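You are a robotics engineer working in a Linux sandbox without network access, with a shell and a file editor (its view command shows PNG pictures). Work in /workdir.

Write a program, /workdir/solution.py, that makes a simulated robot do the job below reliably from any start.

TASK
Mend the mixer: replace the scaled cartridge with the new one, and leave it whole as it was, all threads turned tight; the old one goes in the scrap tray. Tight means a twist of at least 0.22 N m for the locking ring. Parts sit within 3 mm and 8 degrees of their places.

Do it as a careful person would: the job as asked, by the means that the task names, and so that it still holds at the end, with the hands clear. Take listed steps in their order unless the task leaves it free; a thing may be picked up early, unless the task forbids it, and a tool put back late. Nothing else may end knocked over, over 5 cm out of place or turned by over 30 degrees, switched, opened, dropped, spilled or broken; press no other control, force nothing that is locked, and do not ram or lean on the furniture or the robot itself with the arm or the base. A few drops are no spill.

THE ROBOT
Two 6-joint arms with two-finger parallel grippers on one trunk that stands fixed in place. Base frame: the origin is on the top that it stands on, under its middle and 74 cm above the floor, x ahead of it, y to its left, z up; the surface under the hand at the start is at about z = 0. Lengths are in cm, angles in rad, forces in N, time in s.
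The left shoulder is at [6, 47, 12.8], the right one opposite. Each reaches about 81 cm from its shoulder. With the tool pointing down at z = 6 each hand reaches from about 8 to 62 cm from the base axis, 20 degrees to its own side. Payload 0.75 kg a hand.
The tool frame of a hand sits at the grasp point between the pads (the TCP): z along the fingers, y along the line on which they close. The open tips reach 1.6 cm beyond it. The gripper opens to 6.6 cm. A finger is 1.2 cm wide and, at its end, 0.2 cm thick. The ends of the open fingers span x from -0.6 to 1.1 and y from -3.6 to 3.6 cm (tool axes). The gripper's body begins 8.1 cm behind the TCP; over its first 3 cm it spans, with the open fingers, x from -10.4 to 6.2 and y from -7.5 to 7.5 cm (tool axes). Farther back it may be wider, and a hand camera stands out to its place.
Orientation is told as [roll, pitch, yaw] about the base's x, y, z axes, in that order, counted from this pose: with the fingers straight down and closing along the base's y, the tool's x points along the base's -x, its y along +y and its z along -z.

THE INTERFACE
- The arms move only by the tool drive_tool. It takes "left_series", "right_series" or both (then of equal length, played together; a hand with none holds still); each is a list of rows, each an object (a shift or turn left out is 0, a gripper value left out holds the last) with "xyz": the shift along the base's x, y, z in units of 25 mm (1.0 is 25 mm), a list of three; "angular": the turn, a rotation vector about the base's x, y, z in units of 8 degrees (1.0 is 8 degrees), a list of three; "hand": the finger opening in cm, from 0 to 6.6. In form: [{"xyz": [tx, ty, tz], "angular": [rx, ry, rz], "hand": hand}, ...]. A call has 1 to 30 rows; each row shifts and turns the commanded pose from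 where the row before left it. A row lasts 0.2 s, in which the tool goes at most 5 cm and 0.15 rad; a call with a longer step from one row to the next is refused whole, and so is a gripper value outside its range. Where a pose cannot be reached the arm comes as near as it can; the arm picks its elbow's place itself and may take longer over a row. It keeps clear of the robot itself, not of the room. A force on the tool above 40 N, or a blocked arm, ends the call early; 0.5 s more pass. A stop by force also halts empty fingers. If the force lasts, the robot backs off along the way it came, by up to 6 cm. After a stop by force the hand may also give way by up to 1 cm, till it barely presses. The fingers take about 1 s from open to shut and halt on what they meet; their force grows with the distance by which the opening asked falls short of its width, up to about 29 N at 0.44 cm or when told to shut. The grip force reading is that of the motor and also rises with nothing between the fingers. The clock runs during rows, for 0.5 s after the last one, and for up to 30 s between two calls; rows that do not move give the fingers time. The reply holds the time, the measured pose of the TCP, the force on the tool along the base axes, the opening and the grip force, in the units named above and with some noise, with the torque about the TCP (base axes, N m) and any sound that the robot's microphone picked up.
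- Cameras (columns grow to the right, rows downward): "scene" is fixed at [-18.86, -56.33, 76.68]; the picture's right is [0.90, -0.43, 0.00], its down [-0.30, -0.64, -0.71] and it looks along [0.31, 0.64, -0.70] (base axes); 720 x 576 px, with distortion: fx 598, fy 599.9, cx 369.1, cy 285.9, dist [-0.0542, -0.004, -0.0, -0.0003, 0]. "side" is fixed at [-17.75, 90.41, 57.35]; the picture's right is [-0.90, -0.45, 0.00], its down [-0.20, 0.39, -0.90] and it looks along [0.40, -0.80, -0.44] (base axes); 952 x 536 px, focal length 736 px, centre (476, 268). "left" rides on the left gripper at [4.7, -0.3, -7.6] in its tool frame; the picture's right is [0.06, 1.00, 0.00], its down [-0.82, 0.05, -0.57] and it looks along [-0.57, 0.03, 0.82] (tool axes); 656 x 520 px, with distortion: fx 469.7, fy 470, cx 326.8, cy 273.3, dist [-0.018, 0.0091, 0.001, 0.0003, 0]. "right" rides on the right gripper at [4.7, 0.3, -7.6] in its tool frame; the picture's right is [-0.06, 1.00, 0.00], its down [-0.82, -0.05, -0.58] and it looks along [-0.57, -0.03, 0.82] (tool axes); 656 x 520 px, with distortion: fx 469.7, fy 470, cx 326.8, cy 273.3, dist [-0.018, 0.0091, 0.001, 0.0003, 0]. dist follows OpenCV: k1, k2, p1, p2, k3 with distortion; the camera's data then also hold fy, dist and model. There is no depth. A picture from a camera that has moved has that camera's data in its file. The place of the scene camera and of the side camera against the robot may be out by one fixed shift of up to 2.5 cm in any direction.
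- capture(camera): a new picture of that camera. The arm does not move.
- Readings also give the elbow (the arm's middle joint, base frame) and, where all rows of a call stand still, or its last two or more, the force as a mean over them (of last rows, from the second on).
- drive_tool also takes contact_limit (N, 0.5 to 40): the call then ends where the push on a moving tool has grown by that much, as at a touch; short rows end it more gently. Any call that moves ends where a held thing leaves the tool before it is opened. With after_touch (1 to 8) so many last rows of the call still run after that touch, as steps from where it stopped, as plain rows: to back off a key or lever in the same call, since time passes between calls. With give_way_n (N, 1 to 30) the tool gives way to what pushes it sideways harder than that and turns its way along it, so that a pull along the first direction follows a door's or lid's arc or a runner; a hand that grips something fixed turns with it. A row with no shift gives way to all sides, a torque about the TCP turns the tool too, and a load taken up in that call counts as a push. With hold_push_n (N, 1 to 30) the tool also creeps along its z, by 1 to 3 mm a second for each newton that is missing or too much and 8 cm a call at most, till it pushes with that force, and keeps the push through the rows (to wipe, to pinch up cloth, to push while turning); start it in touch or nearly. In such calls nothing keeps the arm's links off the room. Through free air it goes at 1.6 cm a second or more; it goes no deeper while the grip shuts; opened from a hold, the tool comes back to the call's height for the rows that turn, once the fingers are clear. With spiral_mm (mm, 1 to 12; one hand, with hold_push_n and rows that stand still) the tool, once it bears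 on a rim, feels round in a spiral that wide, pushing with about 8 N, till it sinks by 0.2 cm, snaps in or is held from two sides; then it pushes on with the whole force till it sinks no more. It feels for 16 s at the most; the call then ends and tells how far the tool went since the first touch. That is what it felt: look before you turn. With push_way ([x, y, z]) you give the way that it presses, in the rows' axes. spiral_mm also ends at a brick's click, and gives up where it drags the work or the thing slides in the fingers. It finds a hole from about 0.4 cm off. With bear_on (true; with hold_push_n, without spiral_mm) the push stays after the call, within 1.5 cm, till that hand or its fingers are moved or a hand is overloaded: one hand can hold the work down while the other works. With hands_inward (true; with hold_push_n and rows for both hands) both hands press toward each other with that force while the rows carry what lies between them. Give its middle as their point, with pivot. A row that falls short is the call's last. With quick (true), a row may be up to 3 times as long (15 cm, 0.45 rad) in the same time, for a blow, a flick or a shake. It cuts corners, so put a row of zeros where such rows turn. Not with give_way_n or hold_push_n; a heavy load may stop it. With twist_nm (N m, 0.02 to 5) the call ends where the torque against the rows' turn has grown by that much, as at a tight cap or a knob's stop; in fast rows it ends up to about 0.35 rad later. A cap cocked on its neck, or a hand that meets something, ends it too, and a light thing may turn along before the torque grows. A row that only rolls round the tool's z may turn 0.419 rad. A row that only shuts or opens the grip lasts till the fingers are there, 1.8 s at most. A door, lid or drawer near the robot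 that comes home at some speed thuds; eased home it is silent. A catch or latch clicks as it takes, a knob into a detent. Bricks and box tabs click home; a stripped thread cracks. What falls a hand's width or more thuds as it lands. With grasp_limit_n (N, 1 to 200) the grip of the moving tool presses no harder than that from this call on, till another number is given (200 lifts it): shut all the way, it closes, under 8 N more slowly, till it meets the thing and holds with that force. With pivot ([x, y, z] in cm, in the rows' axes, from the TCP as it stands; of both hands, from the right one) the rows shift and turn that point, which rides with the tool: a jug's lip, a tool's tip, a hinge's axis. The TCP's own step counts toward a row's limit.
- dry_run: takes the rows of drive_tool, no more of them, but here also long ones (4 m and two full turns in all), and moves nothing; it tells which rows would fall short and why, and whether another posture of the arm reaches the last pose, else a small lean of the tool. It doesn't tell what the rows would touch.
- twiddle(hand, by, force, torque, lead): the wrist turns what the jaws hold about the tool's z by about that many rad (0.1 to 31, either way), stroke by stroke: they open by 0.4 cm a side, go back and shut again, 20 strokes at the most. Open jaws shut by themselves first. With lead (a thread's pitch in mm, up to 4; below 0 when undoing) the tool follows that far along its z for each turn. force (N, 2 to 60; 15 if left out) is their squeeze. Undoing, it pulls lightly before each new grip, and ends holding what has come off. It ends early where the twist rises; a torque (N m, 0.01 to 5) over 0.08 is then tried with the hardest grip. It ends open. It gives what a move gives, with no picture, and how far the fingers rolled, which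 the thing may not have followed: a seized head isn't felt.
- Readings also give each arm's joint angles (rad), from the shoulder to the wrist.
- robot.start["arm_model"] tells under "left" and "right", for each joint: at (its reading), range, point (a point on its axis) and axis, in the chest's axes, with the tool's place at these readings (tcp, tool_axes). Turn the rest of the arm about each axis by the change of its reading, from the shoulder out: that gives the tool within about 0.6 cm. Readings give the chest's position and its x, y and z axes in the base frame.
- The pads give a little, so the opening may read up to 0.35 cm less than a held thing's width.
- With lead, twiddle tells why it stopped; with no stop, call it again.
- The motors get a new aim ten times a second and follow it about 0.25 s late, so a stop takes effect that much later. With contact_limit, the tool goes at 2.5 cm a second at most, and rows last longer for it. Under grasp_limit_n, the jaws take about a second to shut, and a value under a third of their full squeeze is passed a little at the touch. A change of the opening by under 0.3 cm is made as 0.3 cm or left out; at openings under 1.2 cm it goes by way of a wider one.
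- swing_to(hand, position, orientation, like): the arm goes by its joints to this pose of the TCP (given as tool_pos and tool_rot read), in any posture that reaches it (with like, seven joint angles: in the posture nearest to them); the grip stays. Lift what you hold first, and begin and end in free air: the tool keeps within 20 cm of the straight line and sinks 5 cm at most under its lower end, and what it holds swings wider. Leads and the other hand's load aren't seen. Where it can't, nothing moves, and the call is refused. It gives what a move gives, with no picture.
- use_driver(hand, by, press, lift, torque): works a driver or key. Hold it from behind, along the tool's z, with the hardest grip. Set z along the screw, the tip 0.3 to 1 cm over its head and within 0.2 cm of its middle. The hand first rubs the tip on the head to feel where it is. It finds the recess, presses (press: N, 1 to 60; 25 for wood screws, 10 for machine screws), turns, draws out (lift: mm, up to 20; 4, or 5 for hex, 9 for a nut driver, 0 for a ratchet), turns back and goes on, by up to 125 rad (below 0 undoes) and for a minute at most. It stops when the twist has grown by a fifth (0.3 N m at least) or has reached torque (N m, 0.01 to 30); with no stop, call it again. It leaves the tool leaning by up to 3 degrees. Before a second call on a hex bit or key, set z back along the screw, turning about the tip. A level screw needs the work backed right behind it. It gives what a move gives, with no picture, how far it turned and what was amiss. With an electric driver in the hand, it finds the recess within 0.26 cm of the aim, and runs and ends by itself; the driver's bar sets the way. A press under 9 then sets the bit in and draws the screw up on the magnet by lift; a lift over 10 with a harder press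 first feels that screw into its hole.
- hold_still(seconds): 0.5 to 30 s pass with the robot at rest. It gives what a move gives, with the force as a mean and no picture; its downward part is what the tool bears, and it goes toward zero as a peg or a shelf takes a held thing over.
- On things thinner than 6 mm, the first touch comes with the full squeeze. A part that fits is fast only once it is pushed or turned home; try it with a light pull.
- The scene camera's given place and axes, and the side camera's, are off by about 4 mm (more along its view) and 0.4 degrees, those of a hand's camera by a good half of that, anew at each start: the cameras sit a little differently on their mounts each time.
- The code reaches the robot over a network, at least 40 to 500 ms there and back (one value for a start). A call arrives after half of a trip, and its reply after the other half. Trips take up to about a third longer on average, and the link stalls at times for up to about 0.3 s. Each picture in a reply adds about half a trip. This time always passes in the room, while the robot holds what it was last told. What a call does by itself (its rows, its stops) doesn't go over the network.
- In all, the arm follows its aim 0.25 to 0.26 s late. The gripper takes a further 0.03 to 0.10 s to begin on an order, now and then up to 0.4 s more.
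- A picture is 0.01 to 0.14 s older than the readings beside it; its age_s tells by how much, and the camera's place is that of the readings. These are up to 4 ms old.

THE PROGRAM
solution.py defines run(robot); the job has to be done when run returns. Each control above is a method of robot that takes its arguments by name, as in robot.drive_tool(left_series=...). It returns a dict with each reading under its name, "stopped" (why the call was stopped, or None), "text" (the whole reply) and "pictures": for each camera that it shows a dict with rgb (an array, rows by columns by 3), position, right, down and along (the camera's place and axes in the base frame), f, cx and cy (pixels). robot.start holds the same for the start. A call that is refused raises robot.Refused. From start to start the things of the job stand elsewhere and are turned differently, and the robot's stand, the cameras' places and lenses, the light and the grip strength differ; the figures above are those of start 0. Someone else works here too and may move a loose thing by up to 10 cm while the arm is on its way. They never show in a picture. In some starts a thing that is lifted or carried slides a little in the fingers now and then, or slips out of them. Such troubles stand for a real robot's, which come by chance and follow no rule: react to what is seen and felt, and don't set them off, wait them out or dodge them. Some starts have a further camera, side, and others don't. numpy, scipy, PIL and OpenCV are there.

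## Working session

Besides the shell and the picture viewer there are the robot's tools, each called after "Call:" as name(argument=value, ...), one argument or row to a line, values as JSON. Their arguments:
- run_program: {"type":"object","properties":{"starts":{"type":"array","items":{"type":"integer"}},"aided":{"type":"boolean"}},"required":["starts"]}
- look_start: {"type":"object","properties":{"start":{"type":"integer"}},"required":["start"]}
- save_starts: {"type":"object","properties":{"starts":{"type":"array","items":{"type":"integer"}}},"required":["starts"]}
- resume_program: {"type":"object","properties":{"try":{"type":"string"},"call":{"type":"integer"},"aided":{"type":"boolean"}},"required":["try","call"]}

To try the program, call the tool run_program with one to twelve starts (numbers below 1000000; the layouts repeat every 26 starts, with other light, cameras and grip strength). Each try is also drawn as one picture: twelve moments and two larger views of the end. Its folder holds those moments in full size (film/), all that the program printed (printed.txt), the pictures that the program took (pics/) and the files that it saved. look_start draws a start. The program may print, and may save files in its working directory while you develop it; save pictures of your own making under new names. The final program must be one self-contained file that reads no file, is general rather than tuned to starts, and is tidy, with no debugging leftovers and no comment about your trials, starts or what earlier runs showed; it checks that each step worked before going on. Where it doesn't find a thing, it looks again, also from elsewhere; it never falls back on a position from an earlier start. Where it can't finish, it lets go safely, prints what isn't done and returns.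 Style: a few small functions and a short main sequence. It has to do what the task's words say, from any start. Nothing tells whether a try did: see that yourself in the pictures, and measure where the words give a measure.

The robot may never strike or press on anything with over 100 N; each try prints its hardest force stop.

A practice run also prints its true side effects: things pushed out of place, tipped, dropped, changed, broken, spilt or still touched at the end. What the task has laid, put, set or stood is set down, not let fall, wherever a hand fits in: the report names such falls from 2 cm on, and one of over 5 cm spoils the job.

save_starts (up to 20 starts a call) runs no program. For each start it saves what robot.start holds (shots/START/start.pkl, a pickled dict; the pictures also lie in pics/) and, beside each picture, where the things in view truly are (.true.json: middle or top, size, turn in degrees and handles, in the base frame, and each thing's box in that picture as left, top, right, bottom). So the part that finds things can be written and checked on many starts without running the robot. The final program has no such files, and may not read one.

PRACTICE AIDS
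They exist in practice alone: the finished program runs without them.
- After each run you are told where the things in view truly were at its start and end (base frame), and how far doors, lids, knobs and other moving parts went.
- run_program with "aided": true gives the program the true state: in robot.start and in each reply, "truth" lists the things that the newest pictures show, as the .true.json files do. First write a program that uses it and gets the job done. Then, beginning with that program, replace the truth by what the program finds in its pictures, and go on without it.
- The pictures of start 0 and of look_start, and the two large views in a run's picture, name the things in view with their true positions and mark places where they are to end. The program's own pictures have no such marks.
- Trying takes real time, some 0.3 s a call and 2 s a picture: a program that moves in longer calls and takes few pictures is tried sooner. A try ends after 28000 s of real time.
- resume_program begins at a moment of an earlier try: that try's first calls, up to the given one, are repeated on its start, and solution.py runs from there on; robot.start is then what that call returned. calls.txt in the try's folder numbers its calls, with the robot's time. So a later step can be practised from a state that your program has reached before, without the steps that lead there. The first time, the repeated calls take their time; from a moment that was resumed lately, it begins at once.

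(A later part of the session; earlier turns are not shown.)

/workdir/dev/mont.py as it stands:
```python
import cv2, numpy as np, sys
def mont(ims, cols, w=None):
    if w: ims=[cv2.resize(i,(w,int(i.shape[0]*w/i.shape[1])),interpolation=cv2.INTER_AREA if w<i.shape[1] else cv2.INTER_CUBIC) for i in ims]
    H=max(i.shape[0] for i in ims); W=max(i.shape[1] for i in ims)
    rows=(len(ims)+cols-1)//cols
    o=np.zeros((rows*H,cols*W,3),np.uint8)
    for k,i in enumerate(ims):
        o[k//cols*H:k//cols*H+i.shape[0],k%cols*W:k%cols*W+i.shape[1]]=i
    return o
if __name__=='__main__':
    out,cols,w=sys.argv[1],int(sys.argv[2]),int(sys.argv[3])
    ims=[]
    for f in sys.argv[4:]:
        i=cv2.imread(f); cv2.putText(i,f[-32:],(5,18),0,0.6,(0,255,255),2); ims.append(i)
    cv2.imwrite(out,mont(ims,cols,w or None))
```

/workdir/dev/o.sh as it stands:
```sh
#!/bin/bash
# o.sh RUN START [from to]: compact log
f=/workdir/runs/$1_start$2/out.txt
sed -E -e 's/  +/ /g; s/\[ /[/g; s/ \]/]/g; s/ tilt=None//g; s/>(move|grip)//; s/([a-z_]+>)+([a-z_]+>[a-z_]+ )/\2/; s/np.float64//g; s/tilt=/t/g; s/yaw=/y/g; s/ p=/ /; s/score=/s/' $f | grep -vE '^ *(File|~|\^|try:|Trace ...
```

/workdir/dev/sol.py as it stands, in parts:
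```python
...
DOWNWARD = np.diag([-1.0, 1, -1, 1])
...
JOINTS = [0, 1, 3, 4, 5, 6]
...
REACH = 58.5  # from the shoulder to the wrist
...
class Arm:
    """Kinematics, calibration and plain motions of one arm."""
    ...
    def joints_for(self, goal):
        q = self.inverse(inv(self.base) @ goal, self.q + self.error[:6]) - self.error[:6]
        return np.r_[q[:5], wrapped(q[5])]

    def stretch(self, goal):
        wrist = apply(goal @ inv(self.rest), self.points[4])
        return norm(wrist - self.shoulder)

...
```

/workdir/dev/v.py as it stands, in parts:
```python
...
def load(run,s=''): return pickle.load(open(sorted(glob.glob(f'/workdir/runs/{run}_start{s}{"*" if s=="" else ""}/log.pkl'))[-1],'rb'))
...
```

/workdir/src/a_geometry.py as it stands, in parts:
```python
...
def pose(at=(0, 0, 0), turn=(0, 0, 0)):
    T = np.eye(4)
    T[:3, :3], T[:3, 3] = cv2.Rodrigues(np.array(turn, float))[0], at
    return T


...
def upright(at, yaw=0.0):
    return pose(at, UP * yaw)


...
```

```bash
cd /workdir; W=200 dev/o.sh 015 0 | awk 'NR%1==0' | grep -vE 'descend|settle|put_on>push|touch_down>push|unscrew>push' | sed -n '30,140p'
```

```text
#28 r 45 survey>views_from [-7.99 -8.72 25.55] t[-0.1 -0.9] y43 F=[0.1 -12.6 -6.4] Tz=-0.08 w=6.61 
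#29 VIEW 12 survey>views_from 
#30 r 46 survey>views_from [-3.14 -5. 19.66] t[0.1 1.] y64 F=[0. 0.2 3.3] Tz=-0.09 w=6.61 
#31 VIEW 13 survey>views_from 
#32 r 48 survey>views_from [-2.06 -9.36 26.35] t[-0.4 -2.1] y79 F=[-1.8 -0.4 -3.9] Tz=-0.08 w=6.61 
#33 VIEW 14 survey>views_from 
#34 r 50 survey>views_from [1.27 -5.67 20.77] t[0.2 1.9] y104 F=[-0.7 0.8 2.9] Tz=-0.08 w=6.61 
#35 VIEW 15 survey>views_from 
#36 r 52 survey>views_from [10.03 -12.22 24.33] t[-3.7 1.8] y129 F=[-0.2 0.4 -3.5] Tz=-0.12 w=6.61 
#37 VIEW 16 survey>views_from 
#38 r 54 survey>views_from [-0.29 -6.38 23.32] t[0. 1.6] y90 F=[-2. -14.7 -6.4] Tz=0.1 w=6.61 
#39 VIEW 17 survey>views_from 
 calibrate (293, (0.13095444616538465)) [0.53 0.89 -1.17 -2.69 -0.15 3.47] [-0. -0.04 0.07 0. 0. 0. -16.8 -7.17 0.01]
#40 r 58 park>travel [-0.69 -35.56 30.4] t[0.3 0.8] y92 F=[1.3 5.4 4.6] Tz=-0.13 w=6.61 
#41 VIEW 18 survey 
 locate v0 [7.77 -9.98 -0.05] y82.6 t[-0.1 0.1] s1.95
 locate v1 [7.93 -10.04 -0.07] y93.3 t[-0.1 0.2] s1.14
 locate v2 [7.88 -9.93 0.03] y90.4 t[-0.2 0.2] s2.22
 locate v3 [7.89 -9.92 -0.09] y18.4 t[-0.1 0.2] s1.97
 locate v4 [7.7 -9.86 -0.03] y82.6 t[-0.1 0.1] s1.64
 locate v5 [7.9 -9.96 -0.13] y11.6 t[-0.1 0.1] s1.95
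 locate v6 [7.9 -10.05 0.] y78.4 t[-0.1 -0.] s1.88
 locate v7 [0. -8. 0.] y-0.0 t[0. 0.] s0.00
 locate v8 [7.78 -10.19 0.07] y77.7 t[-0.2 0.1] s1.77
 locate v9 [3.49 -9.05 -0.08] y25.3 t[-0. 0.] s0.41
 locate v10 [7.97 -9.91 -0.04] y70.2 t[-0.3 -0.1] s1.65
 locate v11 [0. -8. 0.] y-0.0 t[0. 0.] s0.00
 locate v12 [7.87 -10. -0.06] y13.1 t[0.1 -0.1] s1.34
 locate v13 [7.93 -10.01 -0.14] y9.5 t[-0.2 0.2] s1.92
 locate v14 [7.84 -10.02 -0.05] y12.8 t[-0.1 0.1] s2.14
 locate v15 [-3.15 13.4 -0.27] y72.2 t[0.1 -0.2] s0.29
 locate v16 [7.88 -9.99 0.05] y6.1 t[0.1 -0.2] s2.22
 locate v17 [-0.44 12.59 0.06] y51.5 t[0. -0.] s0.37
 locate v18 [8. -9.72 0.] y13.6 t[-0.1 -0.1] s2.05
 find_tray (array([-4.66, -30.1 , 0.]), (5.344389581607987))
 find_tray (array([0, -22, 0]), 0)
 find_tray (array([-5.4 , -27.95, 0.]), (4.911720676097125))
 find_tray (array([-4.53, -30.18, 0.]), (5.344389581607987))
 find_tray (array([0, -22, 0]), 0)
 find_tray (array([0, -22, 0]), 0)
 find_tray (array([0, -22, 0]), 0)
 find_tray (array([0, -22, 0]), 0)
 find_tray (array([0, -22, 0]), 0)
 find_tray (array([0, -22, 0]), 0)
 find_tray (array([0, -22, 0]), 0)
 find_tray (array([0, -22, 0]), 0)
 find_tray (array([0, -22, 0]), 0)
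 find_tray (array([0, -22, 0]), 0)
 find_tray (array([0, -22, 0]), 0)
 find_tray (array([0, -22, 0]), 0)
 find_tray (array([0, -22, 0]), 0)
 find_tray (array([0, -22, 0]), 0)
 find_tray (array([-4.42, -29.95, 0.]), (5.460082416960389))
#42 l 80 reach_for>travel [0.48 -0.01 20.3] t[-0.3 0.9] y1 F=[3.1 -9. 2.6] Tz=-0.05 w=5.91 
#45 VIEW 19 take_off>reach_for 
 refine v19 [0.08 -0.09 15.35] y-1.0 t[-0.1 0.1] s1.47
#49 VIEW 20 take_off>reach_for 
 refine v20 [0.11 -0.09 15.41] y-0.0 t[0.2 -0.] s1.58
#50 l 85 take_off>close_on [0.03 0.02 17.09] t[0. 0.3] y-0 F=[-0.5 -0.3 6.3] Tz=0.01 w=3.89 
#51 l 86 take_off>lift_off [0.03 0.02 17.09] t[0. 0.3] y-0 F=[-1.9 3.1 -4.3] Tz=0.01 w=3.89 foot=[0.11 -0.09 15.41] 
#52 l 87 take_off>lift_off [-0.02 0.06 18.3] t[-0.2 0.9] y-0 F=[-2.2 4. -6.2] Tz=-0.03 w=3.89 foot=[0.06 -0.04 16.62] {'heard': 'pop'} T: handle [0. 0. 16.55] y0 t1
#53 l 88 take_off>lift_off [-0.01 0.06 19.52] t[-0. 1.3] y-0 F=[-1.3 2.7 -5.4] Tz=-0.05 w=3.89 foot=[0.08 -0.02 17.84] T: handle [0. 0. 17.75] y0 t1
#54 l 92 set_down>travel [-4.34 19. 7.65] t[0.5 -1.8] y0 F=[1.3 -0.2 1.7] Tz=-0.03 w=3.89 foot=[-4.24 18.83 5.98] T: handle [-4.8 18.9 5.95] y0 t2
#55 VIEW 21 set_down>check_hold 
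 refine v21 [-4.25 18.83 5.88] y-0.1 t[-0.7 2.1] s1.53
#67 l 102 set_down>let_go [-4.62 20.37 1.86] t[-0.4 1.8] y0 F=[-0.1 1.1 0.1] Tz=-0.02 w=5.32 {'stopped': 'stopped in row 1 (left hand): the force on the tool passed its limit at 48 N (the readings are
#68 l 103 set_down>let_go [-4.73 20.67 5.33] t[-0.7 2.6] y-0 F=[-1.3 0. -4.8] Tz=0.07 w=5.32 T: handle [-5.31 20.06 0.05] y5 t0
#69 l 107 reach_for>travel [0.29 -0.22 21.85] t[0.3 -1.2] y0 F=[1.3 -1.2 2.2] Tz=-0.1 w=6.41 
#75 VIEW 22 take_off>reach_for T: limiter [0. 0. 13.95] y0 t0 | ring [0. 0. 11.2] y0 t0 | sca [-0.05 0. 10.2] y0 t0
 refine v22 [0.18 -0.1 10.8] y0.0 t[0.4 0.1] s2.07
#79 VIEW 23 take_off>reach_for 
 refine v23 [0.21 -0.08 10.83] y0.0 t[0.4 0.1] s2.14
#80 l 116 take_off>close_on [0.25 0.01 13.49] t[-0.5 0.4] y-0 F=[-0.2 -0.3 4.] Tz=0.06 w=4.42 
#81 l 116 take_off>lift_off [0.21 0.12 13.5] t[-0.6 0.8] y-0 F=[-1.8 5.2 -4.7] Tz=0.01 w=4.42 foot=[0.16 0.05 10.83] {'heard': 'pop'} T: shroud [0. 0.1 10.8] y0 t0
#82 l 117 take_off>lift_off [0.2 0.08 14.6] t[-0.7 1.4] y-0 F=[-1.2 1.5 -4.1] Tz=0.04 w=4.42 foot=[0.14 0.03 11.94] T: shroud [0. 0.1 11.9] y0 t1
#83 l 118 take_off>lift_off [0.21 0.04 15.91] t[-0.7 0.7] y-0 F=[-0.7 0. -4.7] Tz=0.09 w=4.42 foot=[0.15 -0.03 13.25] T: shroud [0. 0. 13.2] y0 t0
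#84 l 119 take_off>lift_off [0.29 0.04 17.06] t[-0.6 0.7] y0 F=[-1.1 0.2 -4.4] Tz=0.07 w=4.42 foot=[0.24 -0.04 14.4] T: shroud [0.1 0. 14.4] y0 t0
#85 l 120 take_off>lift_off [0.37 0. 18.04] t[-0.4 0.4] y0 F=[-0.3 0.1 -4.7] Tz=-0.02 w=4.42 foot=[0.33 -0.09 15.38] T: shroud [0.2 0. 15.4] y0 t0
#86 l 120 take_off>lift_off [0.35 0.04 19.1] t[-0.3 0.4] y0 F=[-0.4 0.5 -5.5] Tz=-0.09 w=4.42 foot=[0.31 -0.05 16.44] T: shroud [0.2 0. 16.4] y0 t0
#87 l 121 take_off>lift_off [0.33 0.02 20.06] t[-0.5 0.4] y-0 F=[-0.2 -0.1 -4.2] Tz=-0.07 w=4.42 foot=[0.28 -0.08 17.4] T: shroud [0.2 0. 17.4] y0 t0
#88 l 122 take_off>lift_off [0.3 -0.03 21.14] t[-0.4 0.3] y-0 F=[1.4 1.3 -5.5] Tz=-0.1 w=4.42 foot=[0.25 -0.13 18.48] T: shroud [0.2 0. 18.5] y0 t0
#89 l 126 set_down>travel [1.61 14.62 8.89] t[0.6 -1.6] y-0 F=[0.7 -0.9 3.6] Tz=0.08 w=4.42 foot=[1.61 14.44 6.23] T: shroud [1.1 14.6 6.2] y0 t2
#90 VIEW 24 set_down>check_hold 
 refine v24 [1.59 14.45 6.18] y0.0 t[-0.3 2.] s2.19
#102 l 136 set_down>let_go [1.52 15.04 2.61] t[0.6 0.4] y0 F=[2.5 -0.6 2.] Tz=-0.07 w=6.41 T: shroud [0.9 15. 0.] y0 t0
#103 l 137 set_down>let_go [1.14 15.61 5.8] t[-0.1 1.7] y0 F=[-0.7 0.1 -5.1] Tz=-0.01 w=6.41 
#104 l 140 reach_for>travel [0.39 -0.24 21.87] t[0.4 -1.3] y-0 F=[1.9 -1. 3.4] Tz=-0.1 w=4.51 
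#108 VIEW 25 take_off>reach_for 
 refine v25 [0.05 -0.1 14.16] y-0.0 t[0.2 -0.1] s2.15
#112 VIEW 26 take_off>reach_for 
 refine v26 [0.08 -0.07 14.18] y-0.0 t[0.2 -0.1] s2.24
#113 l 147 take_off>close_on [0.02 -0.03 15.89] t[-0.2 0.3] y-0 F=[0.4 -0.5 6.5] Tz=0.11 w=2.55 T: limiter [0. -0.1 13.95] y0 t0
#114 l 148 take_off>lift_off [-0.01 0.08 15.95] t[-0.3 0.7] y-0 F=[-2.2 5.5 -4.1] Tz=0.08 w=2.55 foot=[0.05 0.05 14.24] T: limiter [0. 0.1 14.05] y0 t0
#115 l 148 take_off>lift_off [-0.06 0.13 17.15] t[-0.4 1.3] y-0 F=[-0.9 2.9 -4.6] Tz=0.0 w=2.55 foot=[0. 0.12 15.44] T: limiter [0. 0.1 15.25] y0 t1
#116 l 149 take_off>lift_off [0.05 -0.13 18.11] t[-0.3 0.6] y-0 F=[0. -0.4 -4.8] Tz=-0.03 w=2.55 foot=[0.12 -0.16 16.4] T: limiter [0.1 -0.1 16.15] y0 t0
#117 l 150 take_off>lift_off [0.09 -0.04 19.43] t[-0. 0.3] y0 F=[-0.4 0.6 -4.1] Tz=-0.11 w=2.55 foot=[0.16 -0.08 17.72] T: limiter [0.2 -0.1 17.45] y0 t0
#118 l 154 set_down>travel [4.68 25.04 7.83] t[1.2 -2.] y-0 F=[1. -1. 3.3] Tz=-0.04 w=2.55 foot=[4.78 24.93 6.12] T: limiter [4.3 25.1 5.95] y0 t2
#119 VIEW 27 set_down>check_hold T: limiter [4.3 25.1 5.85] y0 t2
 refine v27 [4.84 24.87 6.01] y0.1 t[-4. 1.7] s2.69
#130 l 164 set_down>let_go [4.54 25.59 1.89] t[-2.5 -0.5] y-0 F=[0.7 -0.9 7.] Tz=-0.03 w=4.54 T: limiter [4. 25.7 0.05] y0 t0
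#131 l 165 set_down>let_go [4.02 26.08 5.18] t[-3.4 0.4] y-0 F=[-1.1 0.4 -4.6] Tz=-0.05 w=4.54 
#132 l 169 reach_for>travel [0.76 -0.17 21.68] t[0.6 -1.] y0 F=[1.3 -1.2 1.9] Tz=-0.12 w=5.85 
#138 VIEW 28 take_off>reach_for 
 refine v28 [0.06 -0.09 11.24] y0.0 t[-0.2 -0.1] s2.40
#142 VIEW 29 take_off>reach_for 
 refine v29 [0.09 -0.09 11.28] y0.0 t[-0.4 -0.1] s2.36
#143 l 178 take_off>close_on [0.01 0.02 13.38] t[0.5 0.3] y-0 F=[-0.6 4.5 1.] Tz=-0.09 w=3.86 
#144 l 178 unscrew>regrip [0.01 0.02 13.35] t[0.5 0.3] y-0 F=[0.2 4.5 0.2] Tz=-0.1 w=5.38 
#145 l 185 regrip>roll [-0.05 0.12 13.18] t[0.4 2.] y156 F=[-0.9 4. -0.7] Tz=0.09 w=5.38 
#146 l 187 regrip>roll [-0.02 0.08 13.17] t[0.8 2.] y122 F=[-0.3 4.5 -1.4] Tz=0.12 w=5.38 
#149 l 190 regrip>close_on [0.23 -0.03 13.7] t[-0. 0.] y122 F=[2.5 -7.6 -0.1] Tz=0.02 w=3.92 
```

```bash
cd /workdir/dev; cat slides.py; timeout 300 python3 slides.py 2>&1 | tail -50; cd ..; W=200 dev/o.sh 015 0 245 262 | tail -18; W=200 dev/o.sh 016 3 330 344 | tail -16
```

```text
from v import *
import hook,glob,sys
for f in sorted(glob.glob(f'/workdir/runs/{sys.argv[1]}_start*/log.pkl')):
    D=pickle.load(open(f,'rb')); hook.STATE['M']=D['M']; print(f.split('/')[-2]); prev=None; line=''
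    for c in D['calls']:
        if c['load']!=prev:
            if line: print('  ',line)
            line=(c['load'] or '')[:9]; prev=c['load']; ref=None; t0=c['t']
        if c['load'] and c['truth']:
            o=[o for o in c['truth'] if hook.KEY[c['load']] in o['name']]
            if o:
                rel=apply(inv(c['tool']),np.array(o[0]['centre'])-D['M'])
                if ref is None or abs(rel[2]-ref[2])>.22: line+=f" [{c['t']-t0:.0f}s {c['where'][-22:]} {rel}]"; ref=rel
    print('  ',line)
Traceback (most recent call last):
  File "/workdir/dev/slides.py", line 3, in <module>
    for f in sorted(glob.glob(f'/workdir/runs/{sys.argv[1]}_start*/log.pkl')):
                                               ~~~~~~~~^^^
IndexError: list index out of range
#249 l 349 touch_down>push [-4.44 -12.05 7.68] t[-0.2 -4.2] y-60 F=[0.5 -1.6 2.9] Tz=-0.09 w=1.65 foot=[-4.55 -12.21 1.97] T: sca [-4.73 -12.03 2.2] y-62 t2
#250 l 350 touch_down>push [-4.43 -12.05 7.53] t[-0.2 -4.2] y-61 F=[0.2 -2.5 3.7] Tz=-0.08 w=1.65 foot=[-4.55 -12.22 1.82] T: sca [-4.73 -12.03 2.1] y-62 t2
#251 l 351 touch_down>push [-4.43 -12.06 7.37] t[-0.2 -4.2] y-61 F=[-0.1 -1.2 2.1] Tz=-0.13 w=1.65 foot=[-4.55 -12.22 1.65] T: sca [-4.73 -12.03 1.9] y-62 t2
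#252 l 352 touch_down>push [-4.42 -12.07 7.23] t[-0.2 -4.2] y-61 F=[0.9 -2.1 2.8] Tz=-0.11 w=1.65 foot=[-4.54 -12.23 1.52] T: sca [-4.73 -12.13 1.8] y-62 t2
#253 l 352 touch_down>push [-4.45 -12. 7.] t[-0.3 -4.1] y-60 F=[1.8 -2. 2.9] Tz=-0.06 w=1.65 foot=[-4.58 -12.15 1.29] T: sca [-4.73 -12.03 1.6] y-62 t2
#254 l 353 touch_down>push [-4.45 -12. 6.92] t[-0.3 -4.1] y-60 F=[0.1 -2.4 2.7] Tz=-0.08 w=1.65 foot=[-4.58 -12.16 1.21] T: sca [-4.73 -12.03 1.5] y-62 t2
#255 l 354 touch_down>push [-4.44 -11.99 6.76] t[-0.2 -4.2] y-60 F=[1.2 -1.3 2.7] Tz=-0.1 w=1.65 foot=[-4.55 -12.16 1.05] T: sca [-4.73 -12.03 1.3] y-62 t2
#256 l 355 touch_down>push [-4.46 -11.99 6.66] t[-0.2 -4.2] y-60 F=[1.2 -1.4 2.9] Tz=-0.03 w=1.65 foot=[-4.58 -12.15 0.95] T: sca [-4.73 -12.03 1.2] y-62 t2
#257 l 356 touch_down>push [-4.45 -12. 6.51] t[-0.2 -4.2] y-60 F=[0.5 -1.3 3.] Tz=-0.07 w=1.65 foot=[-4.57 -12.16 0.8] T: sca [-4.73 -12.03 1.1] y-62 t2
#258 l 356 touch_down>push [-4.44 -12.02 6.35] t[-0.2 -4.2] y-60 F=[-0.1 -2.2 3.2] Tz=-0.04 w=1.65 foot=[-4.56 -12.19 0.64] T: sca [-4.73 -12.03 0.9] y-62 t2
#259 l 357 touch_down>push [-4.42 -12.02 6.17] t[-0.2 -4.2] y-60 F=[0.6 -1.8 3.] Tz=-0.01 w=1.65 foot=[-4.54 -12.19 0.46] T: sca [-4.73 -12.03 0.7] y-62 t2
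#260 l 358 touch_down>push [-4.45 -12.04 6.05] t[-0.2 -4.2] y-60 F=[0.6 -2.4 4.] Tz=-0.02 w=1.65 foot=[-4.57 -12.21 0.34] T: sca [-4.73 -12.03 0.6] y-62 t2
#261 l 359 touch_down>push [-4.44 -12.07 5.86] t[-0.2 -4.2] y-60 F=[0.3 -2.4 2.3] Tz=-0.05 w=1.65 foot=[-4.56 -12.23 0.15] T: sca [-4.73 -12.03 0.4] y-62 t2
#262 l 360 touch_down>push [-4.43 -12.04 5.74] t[-0.3 -4.2] y-60 F=[0.6 -2. 3.5] Tz=-0.01 w=1.65 foot=[-4.55 -12.2 0.03] T: sca [-4.73 -12.03 0.3] y-62 t2
 set_down(left, bench.free_spot([left, right], OLD, left.held))
 touch_down(arm, spot @ inv(arm.held))
sol.Trouble: the scaled cartridge did not come to stand
END real 185 calls 262
#333 l 490 touch_down>push [-19.57 19.39 2.22] t[-3.5 -1.7] y0 F=[1.6 -2. 2.6] Tz=-0.1 w=2.55 foot=[-19.71 19.44 0.77] 
#334 l 491 touch_down>push [-19.57 19.41 2.21] t[-3.5 -1.7] y0 F=[1.1 -1.9 3.3] Tz=-0.08 w=2.55 foot=[-19.71 19.46 0.76] 
#335 l 491 touch_down>push [-19.56 19.42 2.21] t[-3.5 -1.6] y0 F=[1.1 -1.3 3.8] Tz=-0.12 w=2.55 foot=[-19.71 19.47 0.76] T: limiter [-19.5 19.4 0.45] y0 t3
#336 l 492 touch_down>push [-19.56 19.43 2.2] t[-3.5 -1.6] y-0 F=[1.4 -2.5 3.1] Tz=-0.09 w=2.55 foot=[-19.71 19.48 0.75] T: limiter [-19.4 19.4 0.45] y0 t3
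#337 l 493 touch_down>push [-19.56 19.45 2.2] t[-3.5 -1.6] y-0 F=[0.6 -1.4 2.1] Tz=-0.13 w=2.55 foot=[-19.71 19.51 0.75] 
#338 l 494 touch_down>push [-19.57 19.44 2.17] t[-3.5 -1.6] y-0 F=[-0.2 -0.2 3.1] Tz=-0.04 w=2.55 foot=[-19.71 19.49 0.72] T: limiter [-19.5 19.4 0.45] y0 t3
#339 l 495 touch_down>push [-19.57 19.45 2.16] t[-3.5 -1.6] y0 F=[0.2 -0.5 3.] Tz=-0.03 w=2.55 foot=[-19.71 19.5 0.71] T: limiter [-19.4 19.4 0.45] y0 t3
#340 l 496 touch_down>push [-19.56 19.46 2.15] t[-3.5 -1.6] y0 F=[-0.5 -0.9 2.4] Tz=-0.09 w=2.55 foot=[-19.7 19.51 0.7] 
#341 l 496 touch_down>push [-19.56 19.47 2.15] t[-3.5 -1.6] y0 F=[0.1 -1.1 2.] Tz=-0.02 w=2.55 foot=[-19.7 19.52 0.7] T: limiter [-19.4 19.5 0.45] y0 t3
#342 l 497 touch_down>push [-19.55 19.47 2.14] t[-3.5 -1.6] y0 F=[0.3 -0.6 2.3] Tz=0.0 w=2.55 foot=[-19.69 19.52 0.69] 
#343 l 498 touch_down>push [-19.55 19.48 2.13] t[-3.5 -1.5] y0 F=[0.6 0.2 2.9] Tz=-0.02 w=2.55 foot=[-19.69 19.53 0.68] 
#344 l 499 touch_down>push [-19.54 19.49 2.13] t[-3.5 -1.5] y0 F=[0. -0.4 2.4] Tz=-0.03 w=2.55 foot=[-19.68 19.54 0.68] 
 set_down(left, bench.free_spot([left], part, left.held))
 touch_down(arm, spot @ inv(arm.held))
sol.Trouble: the heat limiter did not come to stand
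END real 267 calls 344
```

```bash
cd /workdir/dev; for r in 014 015 016; do timeout 300 python3 slides.py $r 2>&1 | awk '{n=gsub(/\[[0-9]+s/,"&"); if (n>1 || /start/) print}' | cut -c1-260; done | head -70
```

```text
014_start0
014_start13
014_start5
   handle [0s off>lift_off>push>move [2.97 0.03 0.55]] [7s set_down>travel [2.83 0.01 0.77]]
   shroud [0s off>lift_off>push>move [-0.02  0.01  0.4 ]] [17s set_down>travel [ 5.45 -8.95  7.52]]
014_start7
015_start0
   locking r [0s take_off>unscrew>roll [-0.   -0.16  1.26]] [22s ouch_down>descend>move [ 0.45 -0.23  1.01]]
015_start13
   heat limi [0s take_off>lift_off>move [-0.32 -0.    1.58]] [6s set_down>travel [-0.43  0.3   1.96]]
   locking r [0s take_off>unscrew>roll [-0.47  0.07  0.98]] [7s _off>unscrew>push>move [-0.17 -0.15  1.25]]
   scaled ca [0s pick_up>move [0.45 0.39 2.09]] [5s bin_it>travel [0.01 0.41 2.43]]
015_start2
   heat limi [0s take_off>lift_off>move [-0.06 -0.02  1.63]] [5s set_down>travel [-1.63 -0.77 24.38]]
015_start7
   scaled ca [0s pick_up>move [0.25 0.37 2.11]] [7s bin_it>travel [ 0.48 -0.63  2.35]]
   shroud [0s pick_up>move [ 0.02 -0.09  0.56]] [29s refit>put_on>push>move [-0.09 -0.16  0.21]] [30s refit>put_on>push>move [-0.09 -0.18 -0.1 ]]
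016_start1
   shroud [0s take_off>lift_off>move [ 0.04 -0.    0.44]] [92s exp>trial>spiral [ 0.34 -0.01  0.04]] [116s exp>trial>spiral [-0.07 -0.1  -0.2 ]] [142s exp>trial>spiral [ 0.01 -0.11 -0.46]]
   heat limi [0s take_off>lift_off>move [-0.17  0.02  1.44]] [31s xp>trial>lift_off>move [-0.18 -0.    1.19]] [93s exp>trial>spiral [-0.05  0.    0.92]]
016_start3
   shroud [0s take_off>lift_off>move [-0.16  0.06  0.43]] [81s exp>trial>spiral [-0.12  0.    0.11]]
   heat limi [0s take_off>lift_off>move [-0.14  0.1   1.65]] [28s xp>trial>lift_off>move [-0.13  0.01  1.43]] [72s xp>trial>lift_off>move [-0.06  0.12  1.21]]
016_start4
   handle [0s take_off>lift_off>move [ 2.99 -0.1   0.67]] [84s ouch_down>descend>move [ 3.39 -0.23  0.43]]
   shroud [0s take_off>lift_off>move [-0.2  -0.06  0.39]] [78s exp>trial>spiral [ 0.24 -0.02  0.09]] [99s xp>trial>lift_off>move [-0.43 -0.13 -0.13]] [129s ouch_down>descend>move [ 0.05 -0.09 -0.35]]
   heat limi [0s take_off>lift_off>move [-0.24 -0.    1.6 ]] [25s exp>trial>spiral [-0.24  0.01  1.37]] [80s exp>trial>spiral [-0.22 -0.04  1.13]]
016_start6
   shroud [0s take_off>lift_off>move [ 0.02 -0.05  0.5 ]] [95s exp>trial>spiral [ 0.03 -0.13  0.23]] [127s xp>trial>lift_off>move [ 0.05 -0.13  0.  ]] [141s ouch_down>descend>move [ 0.09 -0.12  0.34]]
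```

```bash
cd /workdir/dev; cat > t2.py <<'E'
from v import *
S=pickle.load(open('/workdir/shots/0/start.pkl','rb'))
class R: start=S
L=Arm(R,'left'); print(S['arm_model']['left']['range']); print(L.q)
D=load('016',3); c=D['calls'][-1]; print(c['q'],c['aim'])
rg=np.array(S['arm_model']['left']['range'])[JOINTS]
L.q=L.joints_for(upright((16,20,20))@DOWNWARD)
for span in (16,20,24,28,32,36,40,44,48,52,56):
    at=L.shoulder*[1,1,0]+[0,-span,2]; q=L.joints_for(upright(at)@DOWNWARD); s=f'{span} {q[1:5]} '
    for az in range(-180,180,30):
        ok=''
        for flip in (0,1):
            T=upright(at,np.radians(az+90)+flip*np.pi)@pose(turn=(0,np.pi/4*(1-2*flip),0))@DOWNWARD
            try:
                q=L.joints_for(T); ok+= 'r' if L.stretch(T)>REACH else 'L' if ((q<rg[:,0]+.1)|(q>rg[:,1]-.1))[:5].any() else 's' if q[4]<.35 else 'w' if abs(q[3])>1.6 else 'o' if abs(q[5])>2.85 else '+'
            except Trouble: ok+='x'
        s+=' '+ok
    print(s)
E
python3 t2.py
```

```text
[[-3.05433, 3.05433], [-1.81514, 1.22173], [0.0, 0.0], [0.03491, 3.10669], [-3.05433, 3.05433], [-1.8326, 2.19911], [-3.05433, 3.05433]]
[0.86 0.05 1.21 0.   1.9  0.86]
[ 2.1  -0.31  2.67 -0.08  0.76  1.99] [ 2.04 -0.28  2.74 -0.14  0.64  2.  ]
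16 [-0.38  2.72  0.    0.8 ]  +o +o ++ ++ ++ LL LL LL ++ ++ ++ +o
20 [-0.23  2.59  0.    0.78]  +o +o ++ ++ ++ ++ LL ++ ++ ++ ++ +o
24 [-0.1   2.46  0.    0.78]  +o +o ++ ++ ++ ++ LL ++ ++ ++ ++ +o
28 [0.01 2.32 0.   0.81]  +o +o ++ ++ ++ ww LL ww ++ ++ ++ +o
32 [0.12 2.17 0.   0.85]  +o +o ++ ++ ++ ww LL ww ++ ++ ++ +o
36 [0.23 2.02 0.   0.9 ]  +o ++ ++ ++ ++ ww LL ww ++ ++ ++ ++
40 [0.33 1.85 0.   0.96]  +o ++ ++ ++ ++ ww LL ww ++ ++ ++ ++
44 [0.44 1.67 0.   1.03]  LL ++ ++ ++ ++ ++ LL ++ ++ ++ ++ ++
48 [0.56 1.46 0.   1.12]  xx xx ++ ++ ++ ++ LL ++ ++ ++ ++ xx
52 [0.69 1.22 0.   1.23]  xx xx rr ++ ++ ++ LL ++ ++ ++ rr xx
56 [0.86 0.91 0.   1.37]  xx xx xx ++ ++ ++ ss ++ ++ ++ xx xx
```

```bash
cd /workdir; W=175 dev/o.sh 015 13 | grep -E 'put_on>push|short by|sits at|screw_tight' | awk '{a[NR]=$0} END{for(i=1;i<=NR;i++){ if (a[i] !~ /put_on>push/ || a[i+1] ~ /short by/ || a[i+2] ~ /short by/|| a[i+3] ~ /short by/|| a[i+4] ~ /short by/|| a[i+5] ~ /short by/) print a[i]}}' | grep -vE 'regrip' | cut -c1-165 | head -60
```

```text
#320 l 450 put_on>push [0.28 -0.01 17.52] t[0.6 -1.1] y-79 F=[0.7 -1.6 2.7] Tz=-0.11 w=1.66 foot=[0.1 -0.18 12.25] T: new [0.45 0. 12.4] y0 t1
#321 l 450 put_on>push [0.28 -0.01 17.49] t[0.7 -1.1] y-79 F=[0.1 -3.1 7.5] Tz=-0.06 w=1.66 foot=[0.1 -0.18 12.21] 
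#322 l 451 put_on>push [0.27 -0.08 17.46] t[0.8 -1.5] y-79 F=[0.4 -2.1 12.4] Tz=-0.06 w=1.66 foot=[0.11 -0.29 12.18] T: new [0.45 -0.1 12.4] y0 t1
new cartridge short by 2.0994258122688496 
new cartridge sits at [-0.33 0.19 10.05] 1.0901667824069934
#350 l 485 put_on>push [-0.06 -0.03 15.47] t[-0.5 -0.] y-0 F=[1.8 -0.9 10.1] Tz=0.08 w=3.91 foot=[-0.08 -0.27 13.13] T: new [0.24 0.04 10.7] y17 t6 | ring [0.1 -0.1 
locking ring short by 1.8347465484277201 
#358 l 494 screw_tight>push [-0.25 -0.29 15.63] t[0.3 -0.1] y92 F=[-0.4 3.7 0.3] Tz=0.03 w=3.91 foot=[-0.2 -0.26 13.13] 
#359 l 495 screw_tight>roll [-0.24 -0.32 15.62] t[0.4 -0.2] y75 F=[-0.7 2.2 0.4] Tz=0.07 w=3.91 foot=[-0.18 -0.31 13.12] T: ring [0. -0.2 13.1] y111 t1
#360 l 502 screw_tight>roll [-0.13 -0.14 15.68] t[1. 0.4] y-129 F=[-0.2 3.9 1.5] Tz=0.1 w=3.91 foot=[-0.14 -0.13 13.18] T: new [0.14 -0.16 10.8] y15 t7 | ring [-0.1 
#361 l 505 screw_tight>roll [-0.15 -0.37 15.69] t[1. -0.3] y143 F=[2.3 -2.2 4.7] Tz=0.14 w=3.91 foot=[-0.11 -0.34 13.19] T: new [0.14 -0.16 10.8] y15 t6 | ring [-0.1
#368 l 521 screw_tight>push [-0.07 -0.17 15.51] t[-0.2 -0.1] y91 F=[1.7 -4.2 4.6] Tz=0.03 w=3.86 foot=[-0.16 -0.21 13.16] T: new [0.25 -0.06 10.8] y14 t6 | ring [0.1
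#369 l 522 screw_tight>roll [-0.06 -0.05 15.49] t[-0.4 0.1] y76 F=[0.6 1.9 -0.8] Tz=0.13 w=3.86 foot=[-0.17 -0.05 13.14] T: new [0.25 -0.06 10.8] y14 t5 | ring [0.1 
#370 l 528 screw_tight>roll [0.05 -0.03 15.39] t[-0.1 0.3] y-128 F=[1. -0.6 0.8] Tz=0.05 w=3.86 foot=[0.13 -0.05 13.04] T: new [0.05 -0. 10.2] y-1 t0 | ring [0.2 -0.
#371 l 532 screw_tight>roll [-0. 0.03 15.27] t[-0.2 0.4] y144 F=[0.1 0.1 0.7] Tz=0.09 w=3.86 foot=[-0.04 -0.04 12.92] T: ring [0.1 0.1 12.8] y-123 t4
#378 l 547 screw_tight>push [-0.17 -0.28 15.3] t[0.2 -0.3] y92 F=[0.7 -1.4 5.2] Tz=0.09 w=3.89 foot=[-0.2 -0.19 12.92] 
#379 l 548 screw_tight>roll [-0.26 -0.27 15.29] t[0.1 -0.3] y75 F=[-1.4 2.7 3.] Tz=0.15 w=3.89 foot=[-0.26 -0.17 12.91] T: ring [0. 0. 11.6] y-133 t0
#380 l 554 screw_tight>roll [-0.01 0.22 15.18] t[0.5 1.] y-128 F=[0. 6.3 2.5] Tz=0.11 w=3.89 foot=[-0.04 0.16 12.8] T: ring [0. 0. 11.5] y28 t0
#381 l 558 screw_tight>roll [0.01 -0.12 15.13] t[0.6 0.] y143 F=[0.7 2. 1.] Tz=0.09 w=3.89 foot=[-0.07 -0.07 12.75] T: ring [0. 0. 11.5] y-61 t0
#388 l 573 screw_tight>push [-0.12 -0.14 15.15] t[0.1 0.2] y92 F=[0.1 -3.3 0.5] Tz=0.12 w=3.89 foot=[-0.2 -0.18 12.75] 
#389 l 574 screw_tight>roll [-0.17 -0.15 15.15] t[-0. 0.1] y76 F=[-0.5 -0.2 0.3] Tz=0.11 w=3.89 foot=[-0.26 -0.17 12.75] T: ring [0. 0. 11.5] y-77 t0
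#390 l 581 screw_tight>roll [-0.05 0.16 15.09] t[0.1 0.9] y-128 F=[1.2 -2.4 6.5] Tz=0.11 w=3.89 foot=[0.05 0.18 12.69] T: ring [0. 0. 11.4] y78 t0
#391 l 584 screw_tight>roll [-0. -0.04 15.07] t[0.3 0.3] y144 F=[1.1 -1.2 -0.2] Tz=0.11 w=3.89 foot=[-0.01 -0.13 12.66] T: ring [0. 0. 11.4] y-10 t0
#397 l 598 screw_tight>push [-0.16 -0.1 15.07] t[-0.1 0.2] y92 F=[0.7 2.8 2.8] Tz=-0.05 w=3.94 foot=[-0.2 -0.18 12.66] 
#398 l 599 screw_tight>roll [-0.19 -0.1 15.06] t[-0.2 0.2] y76 F=[-0.7 -0.3 4.8] Tz=0.12 w=3.94 foot=[-0.25 -0.17 12.66] T: ring [0. 0. 11.4] y-27 t0
#399 l 606 screw_tight>roll [-0.09 0.14 14.95] t[0.5 0.8] y-128 F=[-0.9 2.3 5.6] Tz=0.12 w=3.96 foot=[0.01 0.22 12.54] T: ring [0. 0. 11.3] y129 t0
#400 l 609 screw_tight>roll [-0.06 -0.05 14.9] t[0.4 0.3] y144 F=[-0.5 0.2 0.5] Tz=0.09 w=3.96 foot=[0.01 -0.12 12.49] T: ring [0. 0. 11.2] y41 t0
#405 l 623 screw_tight>push [-0.16 -0.12 14.91] t[0.1 0.1] y92 F=[1.2 -0.1 3.7] Tz=-0.05 w=3.91 foot=[-0.2 -0.18 12.49] 
#406 l 624 screw_tight>roll [-0.21 -0.14 14.89] t[0. 0.] y76 F=[0.5 -3.8 6.1] Tz=0.14 w=3.89 foot=[-0.27 -0.19 12.48] T: ring [0. 0. 11.2] y25 t0
#407 l 630 screw_tight>roll [-0.16 0.06 14.82] t[0.1 0.6] y-89 F=[0.4 0.7 0.8] Tz=-0.29 w=3.89 foot=[-0.11 0.14 12.41] {'stopped': 'stopped in row 25 (left hand): th
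#408 l 631 refit>screw_tight [-0.16 0.06 14.82] t[0.1 0.6] y-88 F=[-0.1 -1. -0.1] Tz=0.22 w=3.89 foot=[-0.11 0.14 12.41] 
#409 l 632 refit>screw_tight [-0.16 0.06 14.82] t[0. 0.5] y-89 F=[-1.5 -1.9 1.1] Tz=0.53 w=3.89 foot=[-0.12 0.14 12.41] 
#410 l 633 refit>screw_tight [-0.16 0.06 14.82] t[0. 0.5] y-89 F=[1.3 0.4 -0.3] Tz=-0.19 w=3.89 foot=[-0.12 0.14 12.41] 
locking ring sits at [-0.21 0.15 11.38] 2.6247811770784923
#442 l 665 put_on>push [-0.18 -0.03 17.] t[0.7 -0.3] y0 F=[0.6 -0.8 8.1] Tz=-0.03 w=2.54 foot=[-0.12 -0.28 15.06] T: limiter [0.1 -0.1 14.85] y0 t1
#443 l 666 put_on>push [-0.2 0.01 16.78] t[0.7 -0.5] y0 F=[-1. -0.2 3.] Tz=-0.06 w=2.54 foot=[-0.15 -0.24 14.85] T: limiter [0.1 -0.1 14.65] y0 t1
#444 l 667 put_on>push [-0.19 -0.01 16.48] t[0.7 -0.6] y0 F=[-0.6 0.1 3.8] Tz=-0.07 w=2.54 foot=[-0.14 -0.27 14.55] T: limiter [0.1 -0.1 14.35] y0 t1
#445 l 668 put_on>push [-0.18 0.01 16.23] t[0.7 -0.6] y0 F=[-0.3 0.1 3.6] Tz=-0.02 w=2.54 foot=[-0.13 -0.25 14.3] T: limiter [0.1 -0.1 14.05] y0 t1
#446 l 668 put_on>push [-0.18 0. 16.14] t[0.7 -0.6] y0 F=[-0.6 -0.5 10.2] Tz=0.0 w=2.54 foot=[-0.13 -0.26 14.21] T: limiter [0.1 -0.1 13.95] y0 t1
heat limiter short by 0.014531052297634517 
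heat limiter sits at [-0.15 -0.23 14.3] 2.6650433549704164
#484 l 707 put_on>push [-0.17 0.07 13.65] t[-0.2 -0.2] y0 F=[-0.2 -1.3 3.8] Tz=-0.04 w=4.42 foot=[-0.07 -0.17 10.98] T: shroud [0. 0. 10.9] y0 t0
#485 l 708 put_on>push [-0.16 0.05 13.63] t[-0.2 -0.3] y-0 F=[0.1 -2.8 12.4] Tz=-0.09 w=4.42 foot=[-0.06 -0.2 10.97] 
#486 l 708 put_on>push [-0.16 0.04 13.63] t[-0.1 -0.4] y-0 F=[-1.7 -0.6 14.1] Tz=-0.12 w=4.42 foot=[-0.06 -0.21 10.96] T: shroud [0. 0. 10.9] y0 t1
#487 l 709 put_on>push [-0.17 0.03 13.63] t[-0. -0.7] y0 F=[-0.5 1.5 17.] Tz=-0.08 w=4.42 foot=[-0.06 -0.24 10.96] 
#488 l 710 put_on>push [-0.24 0.07 13.52] t[-0.1 -0.9] y0 F=[-1.4 1. 19.2] Tz=-0.07 w=4.42 foot=[-0.13 -0.2 10.86] {'heard': 'snap'} T: shroud [0. 0. 10.8] y0 t0
shroud short by -0.007190228348719074 snap
shroud sits at [-0.08 -0.2 10.87] 2.382482745215246
#525 l 747 put_on>push [-0.12 0.02 17.28] t[-0.8 -0.2] y-1 F=[1.6 0.2 12.3] Tz=-0.01 w=3.89 foot=[-0.07 -0.23 15.46] 
#526 l 748 put_on>push [-0.12 0.02 17.27] t[-0.6 -0.6] y-1 F=[1.5 1.6 13.8] Tz=-0.03 w=3.89 foot=[-0.07 -0.24 15.46] 
#527 l 749 put_on>push [-0.12 0.03 17.26] t[-0.6 -0.9] y-1 F=[0.4 2.8 16.] Tz=-0.01 w=3.89 foot=[-0.06 -0.23 15.45] 
#528 l 749 put_on>push [-0.11 0.04 17.26] t[-0.5 -1.] y-1 F=[-0.4 3.9 18.6] Tz=-0.03 w=3.89 foot=[-0.05 -0.23 15.45] T: handle [-0. -0. 15.35] y-2 t1
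#529 l 750 put_on>push [-0.15 0.08 17.19] t[-0.5 -1.2] y-1 F=[0. 4.4 21.7] Tz=-0.05 w=3.89 foot=[-0.09 -0.2 15.38] {'heard': 'snap'} 
handle short by -0.015034085545103437 snap
handle sits at [-0.15 -0.18 15.5] 1.2129404194400562
```

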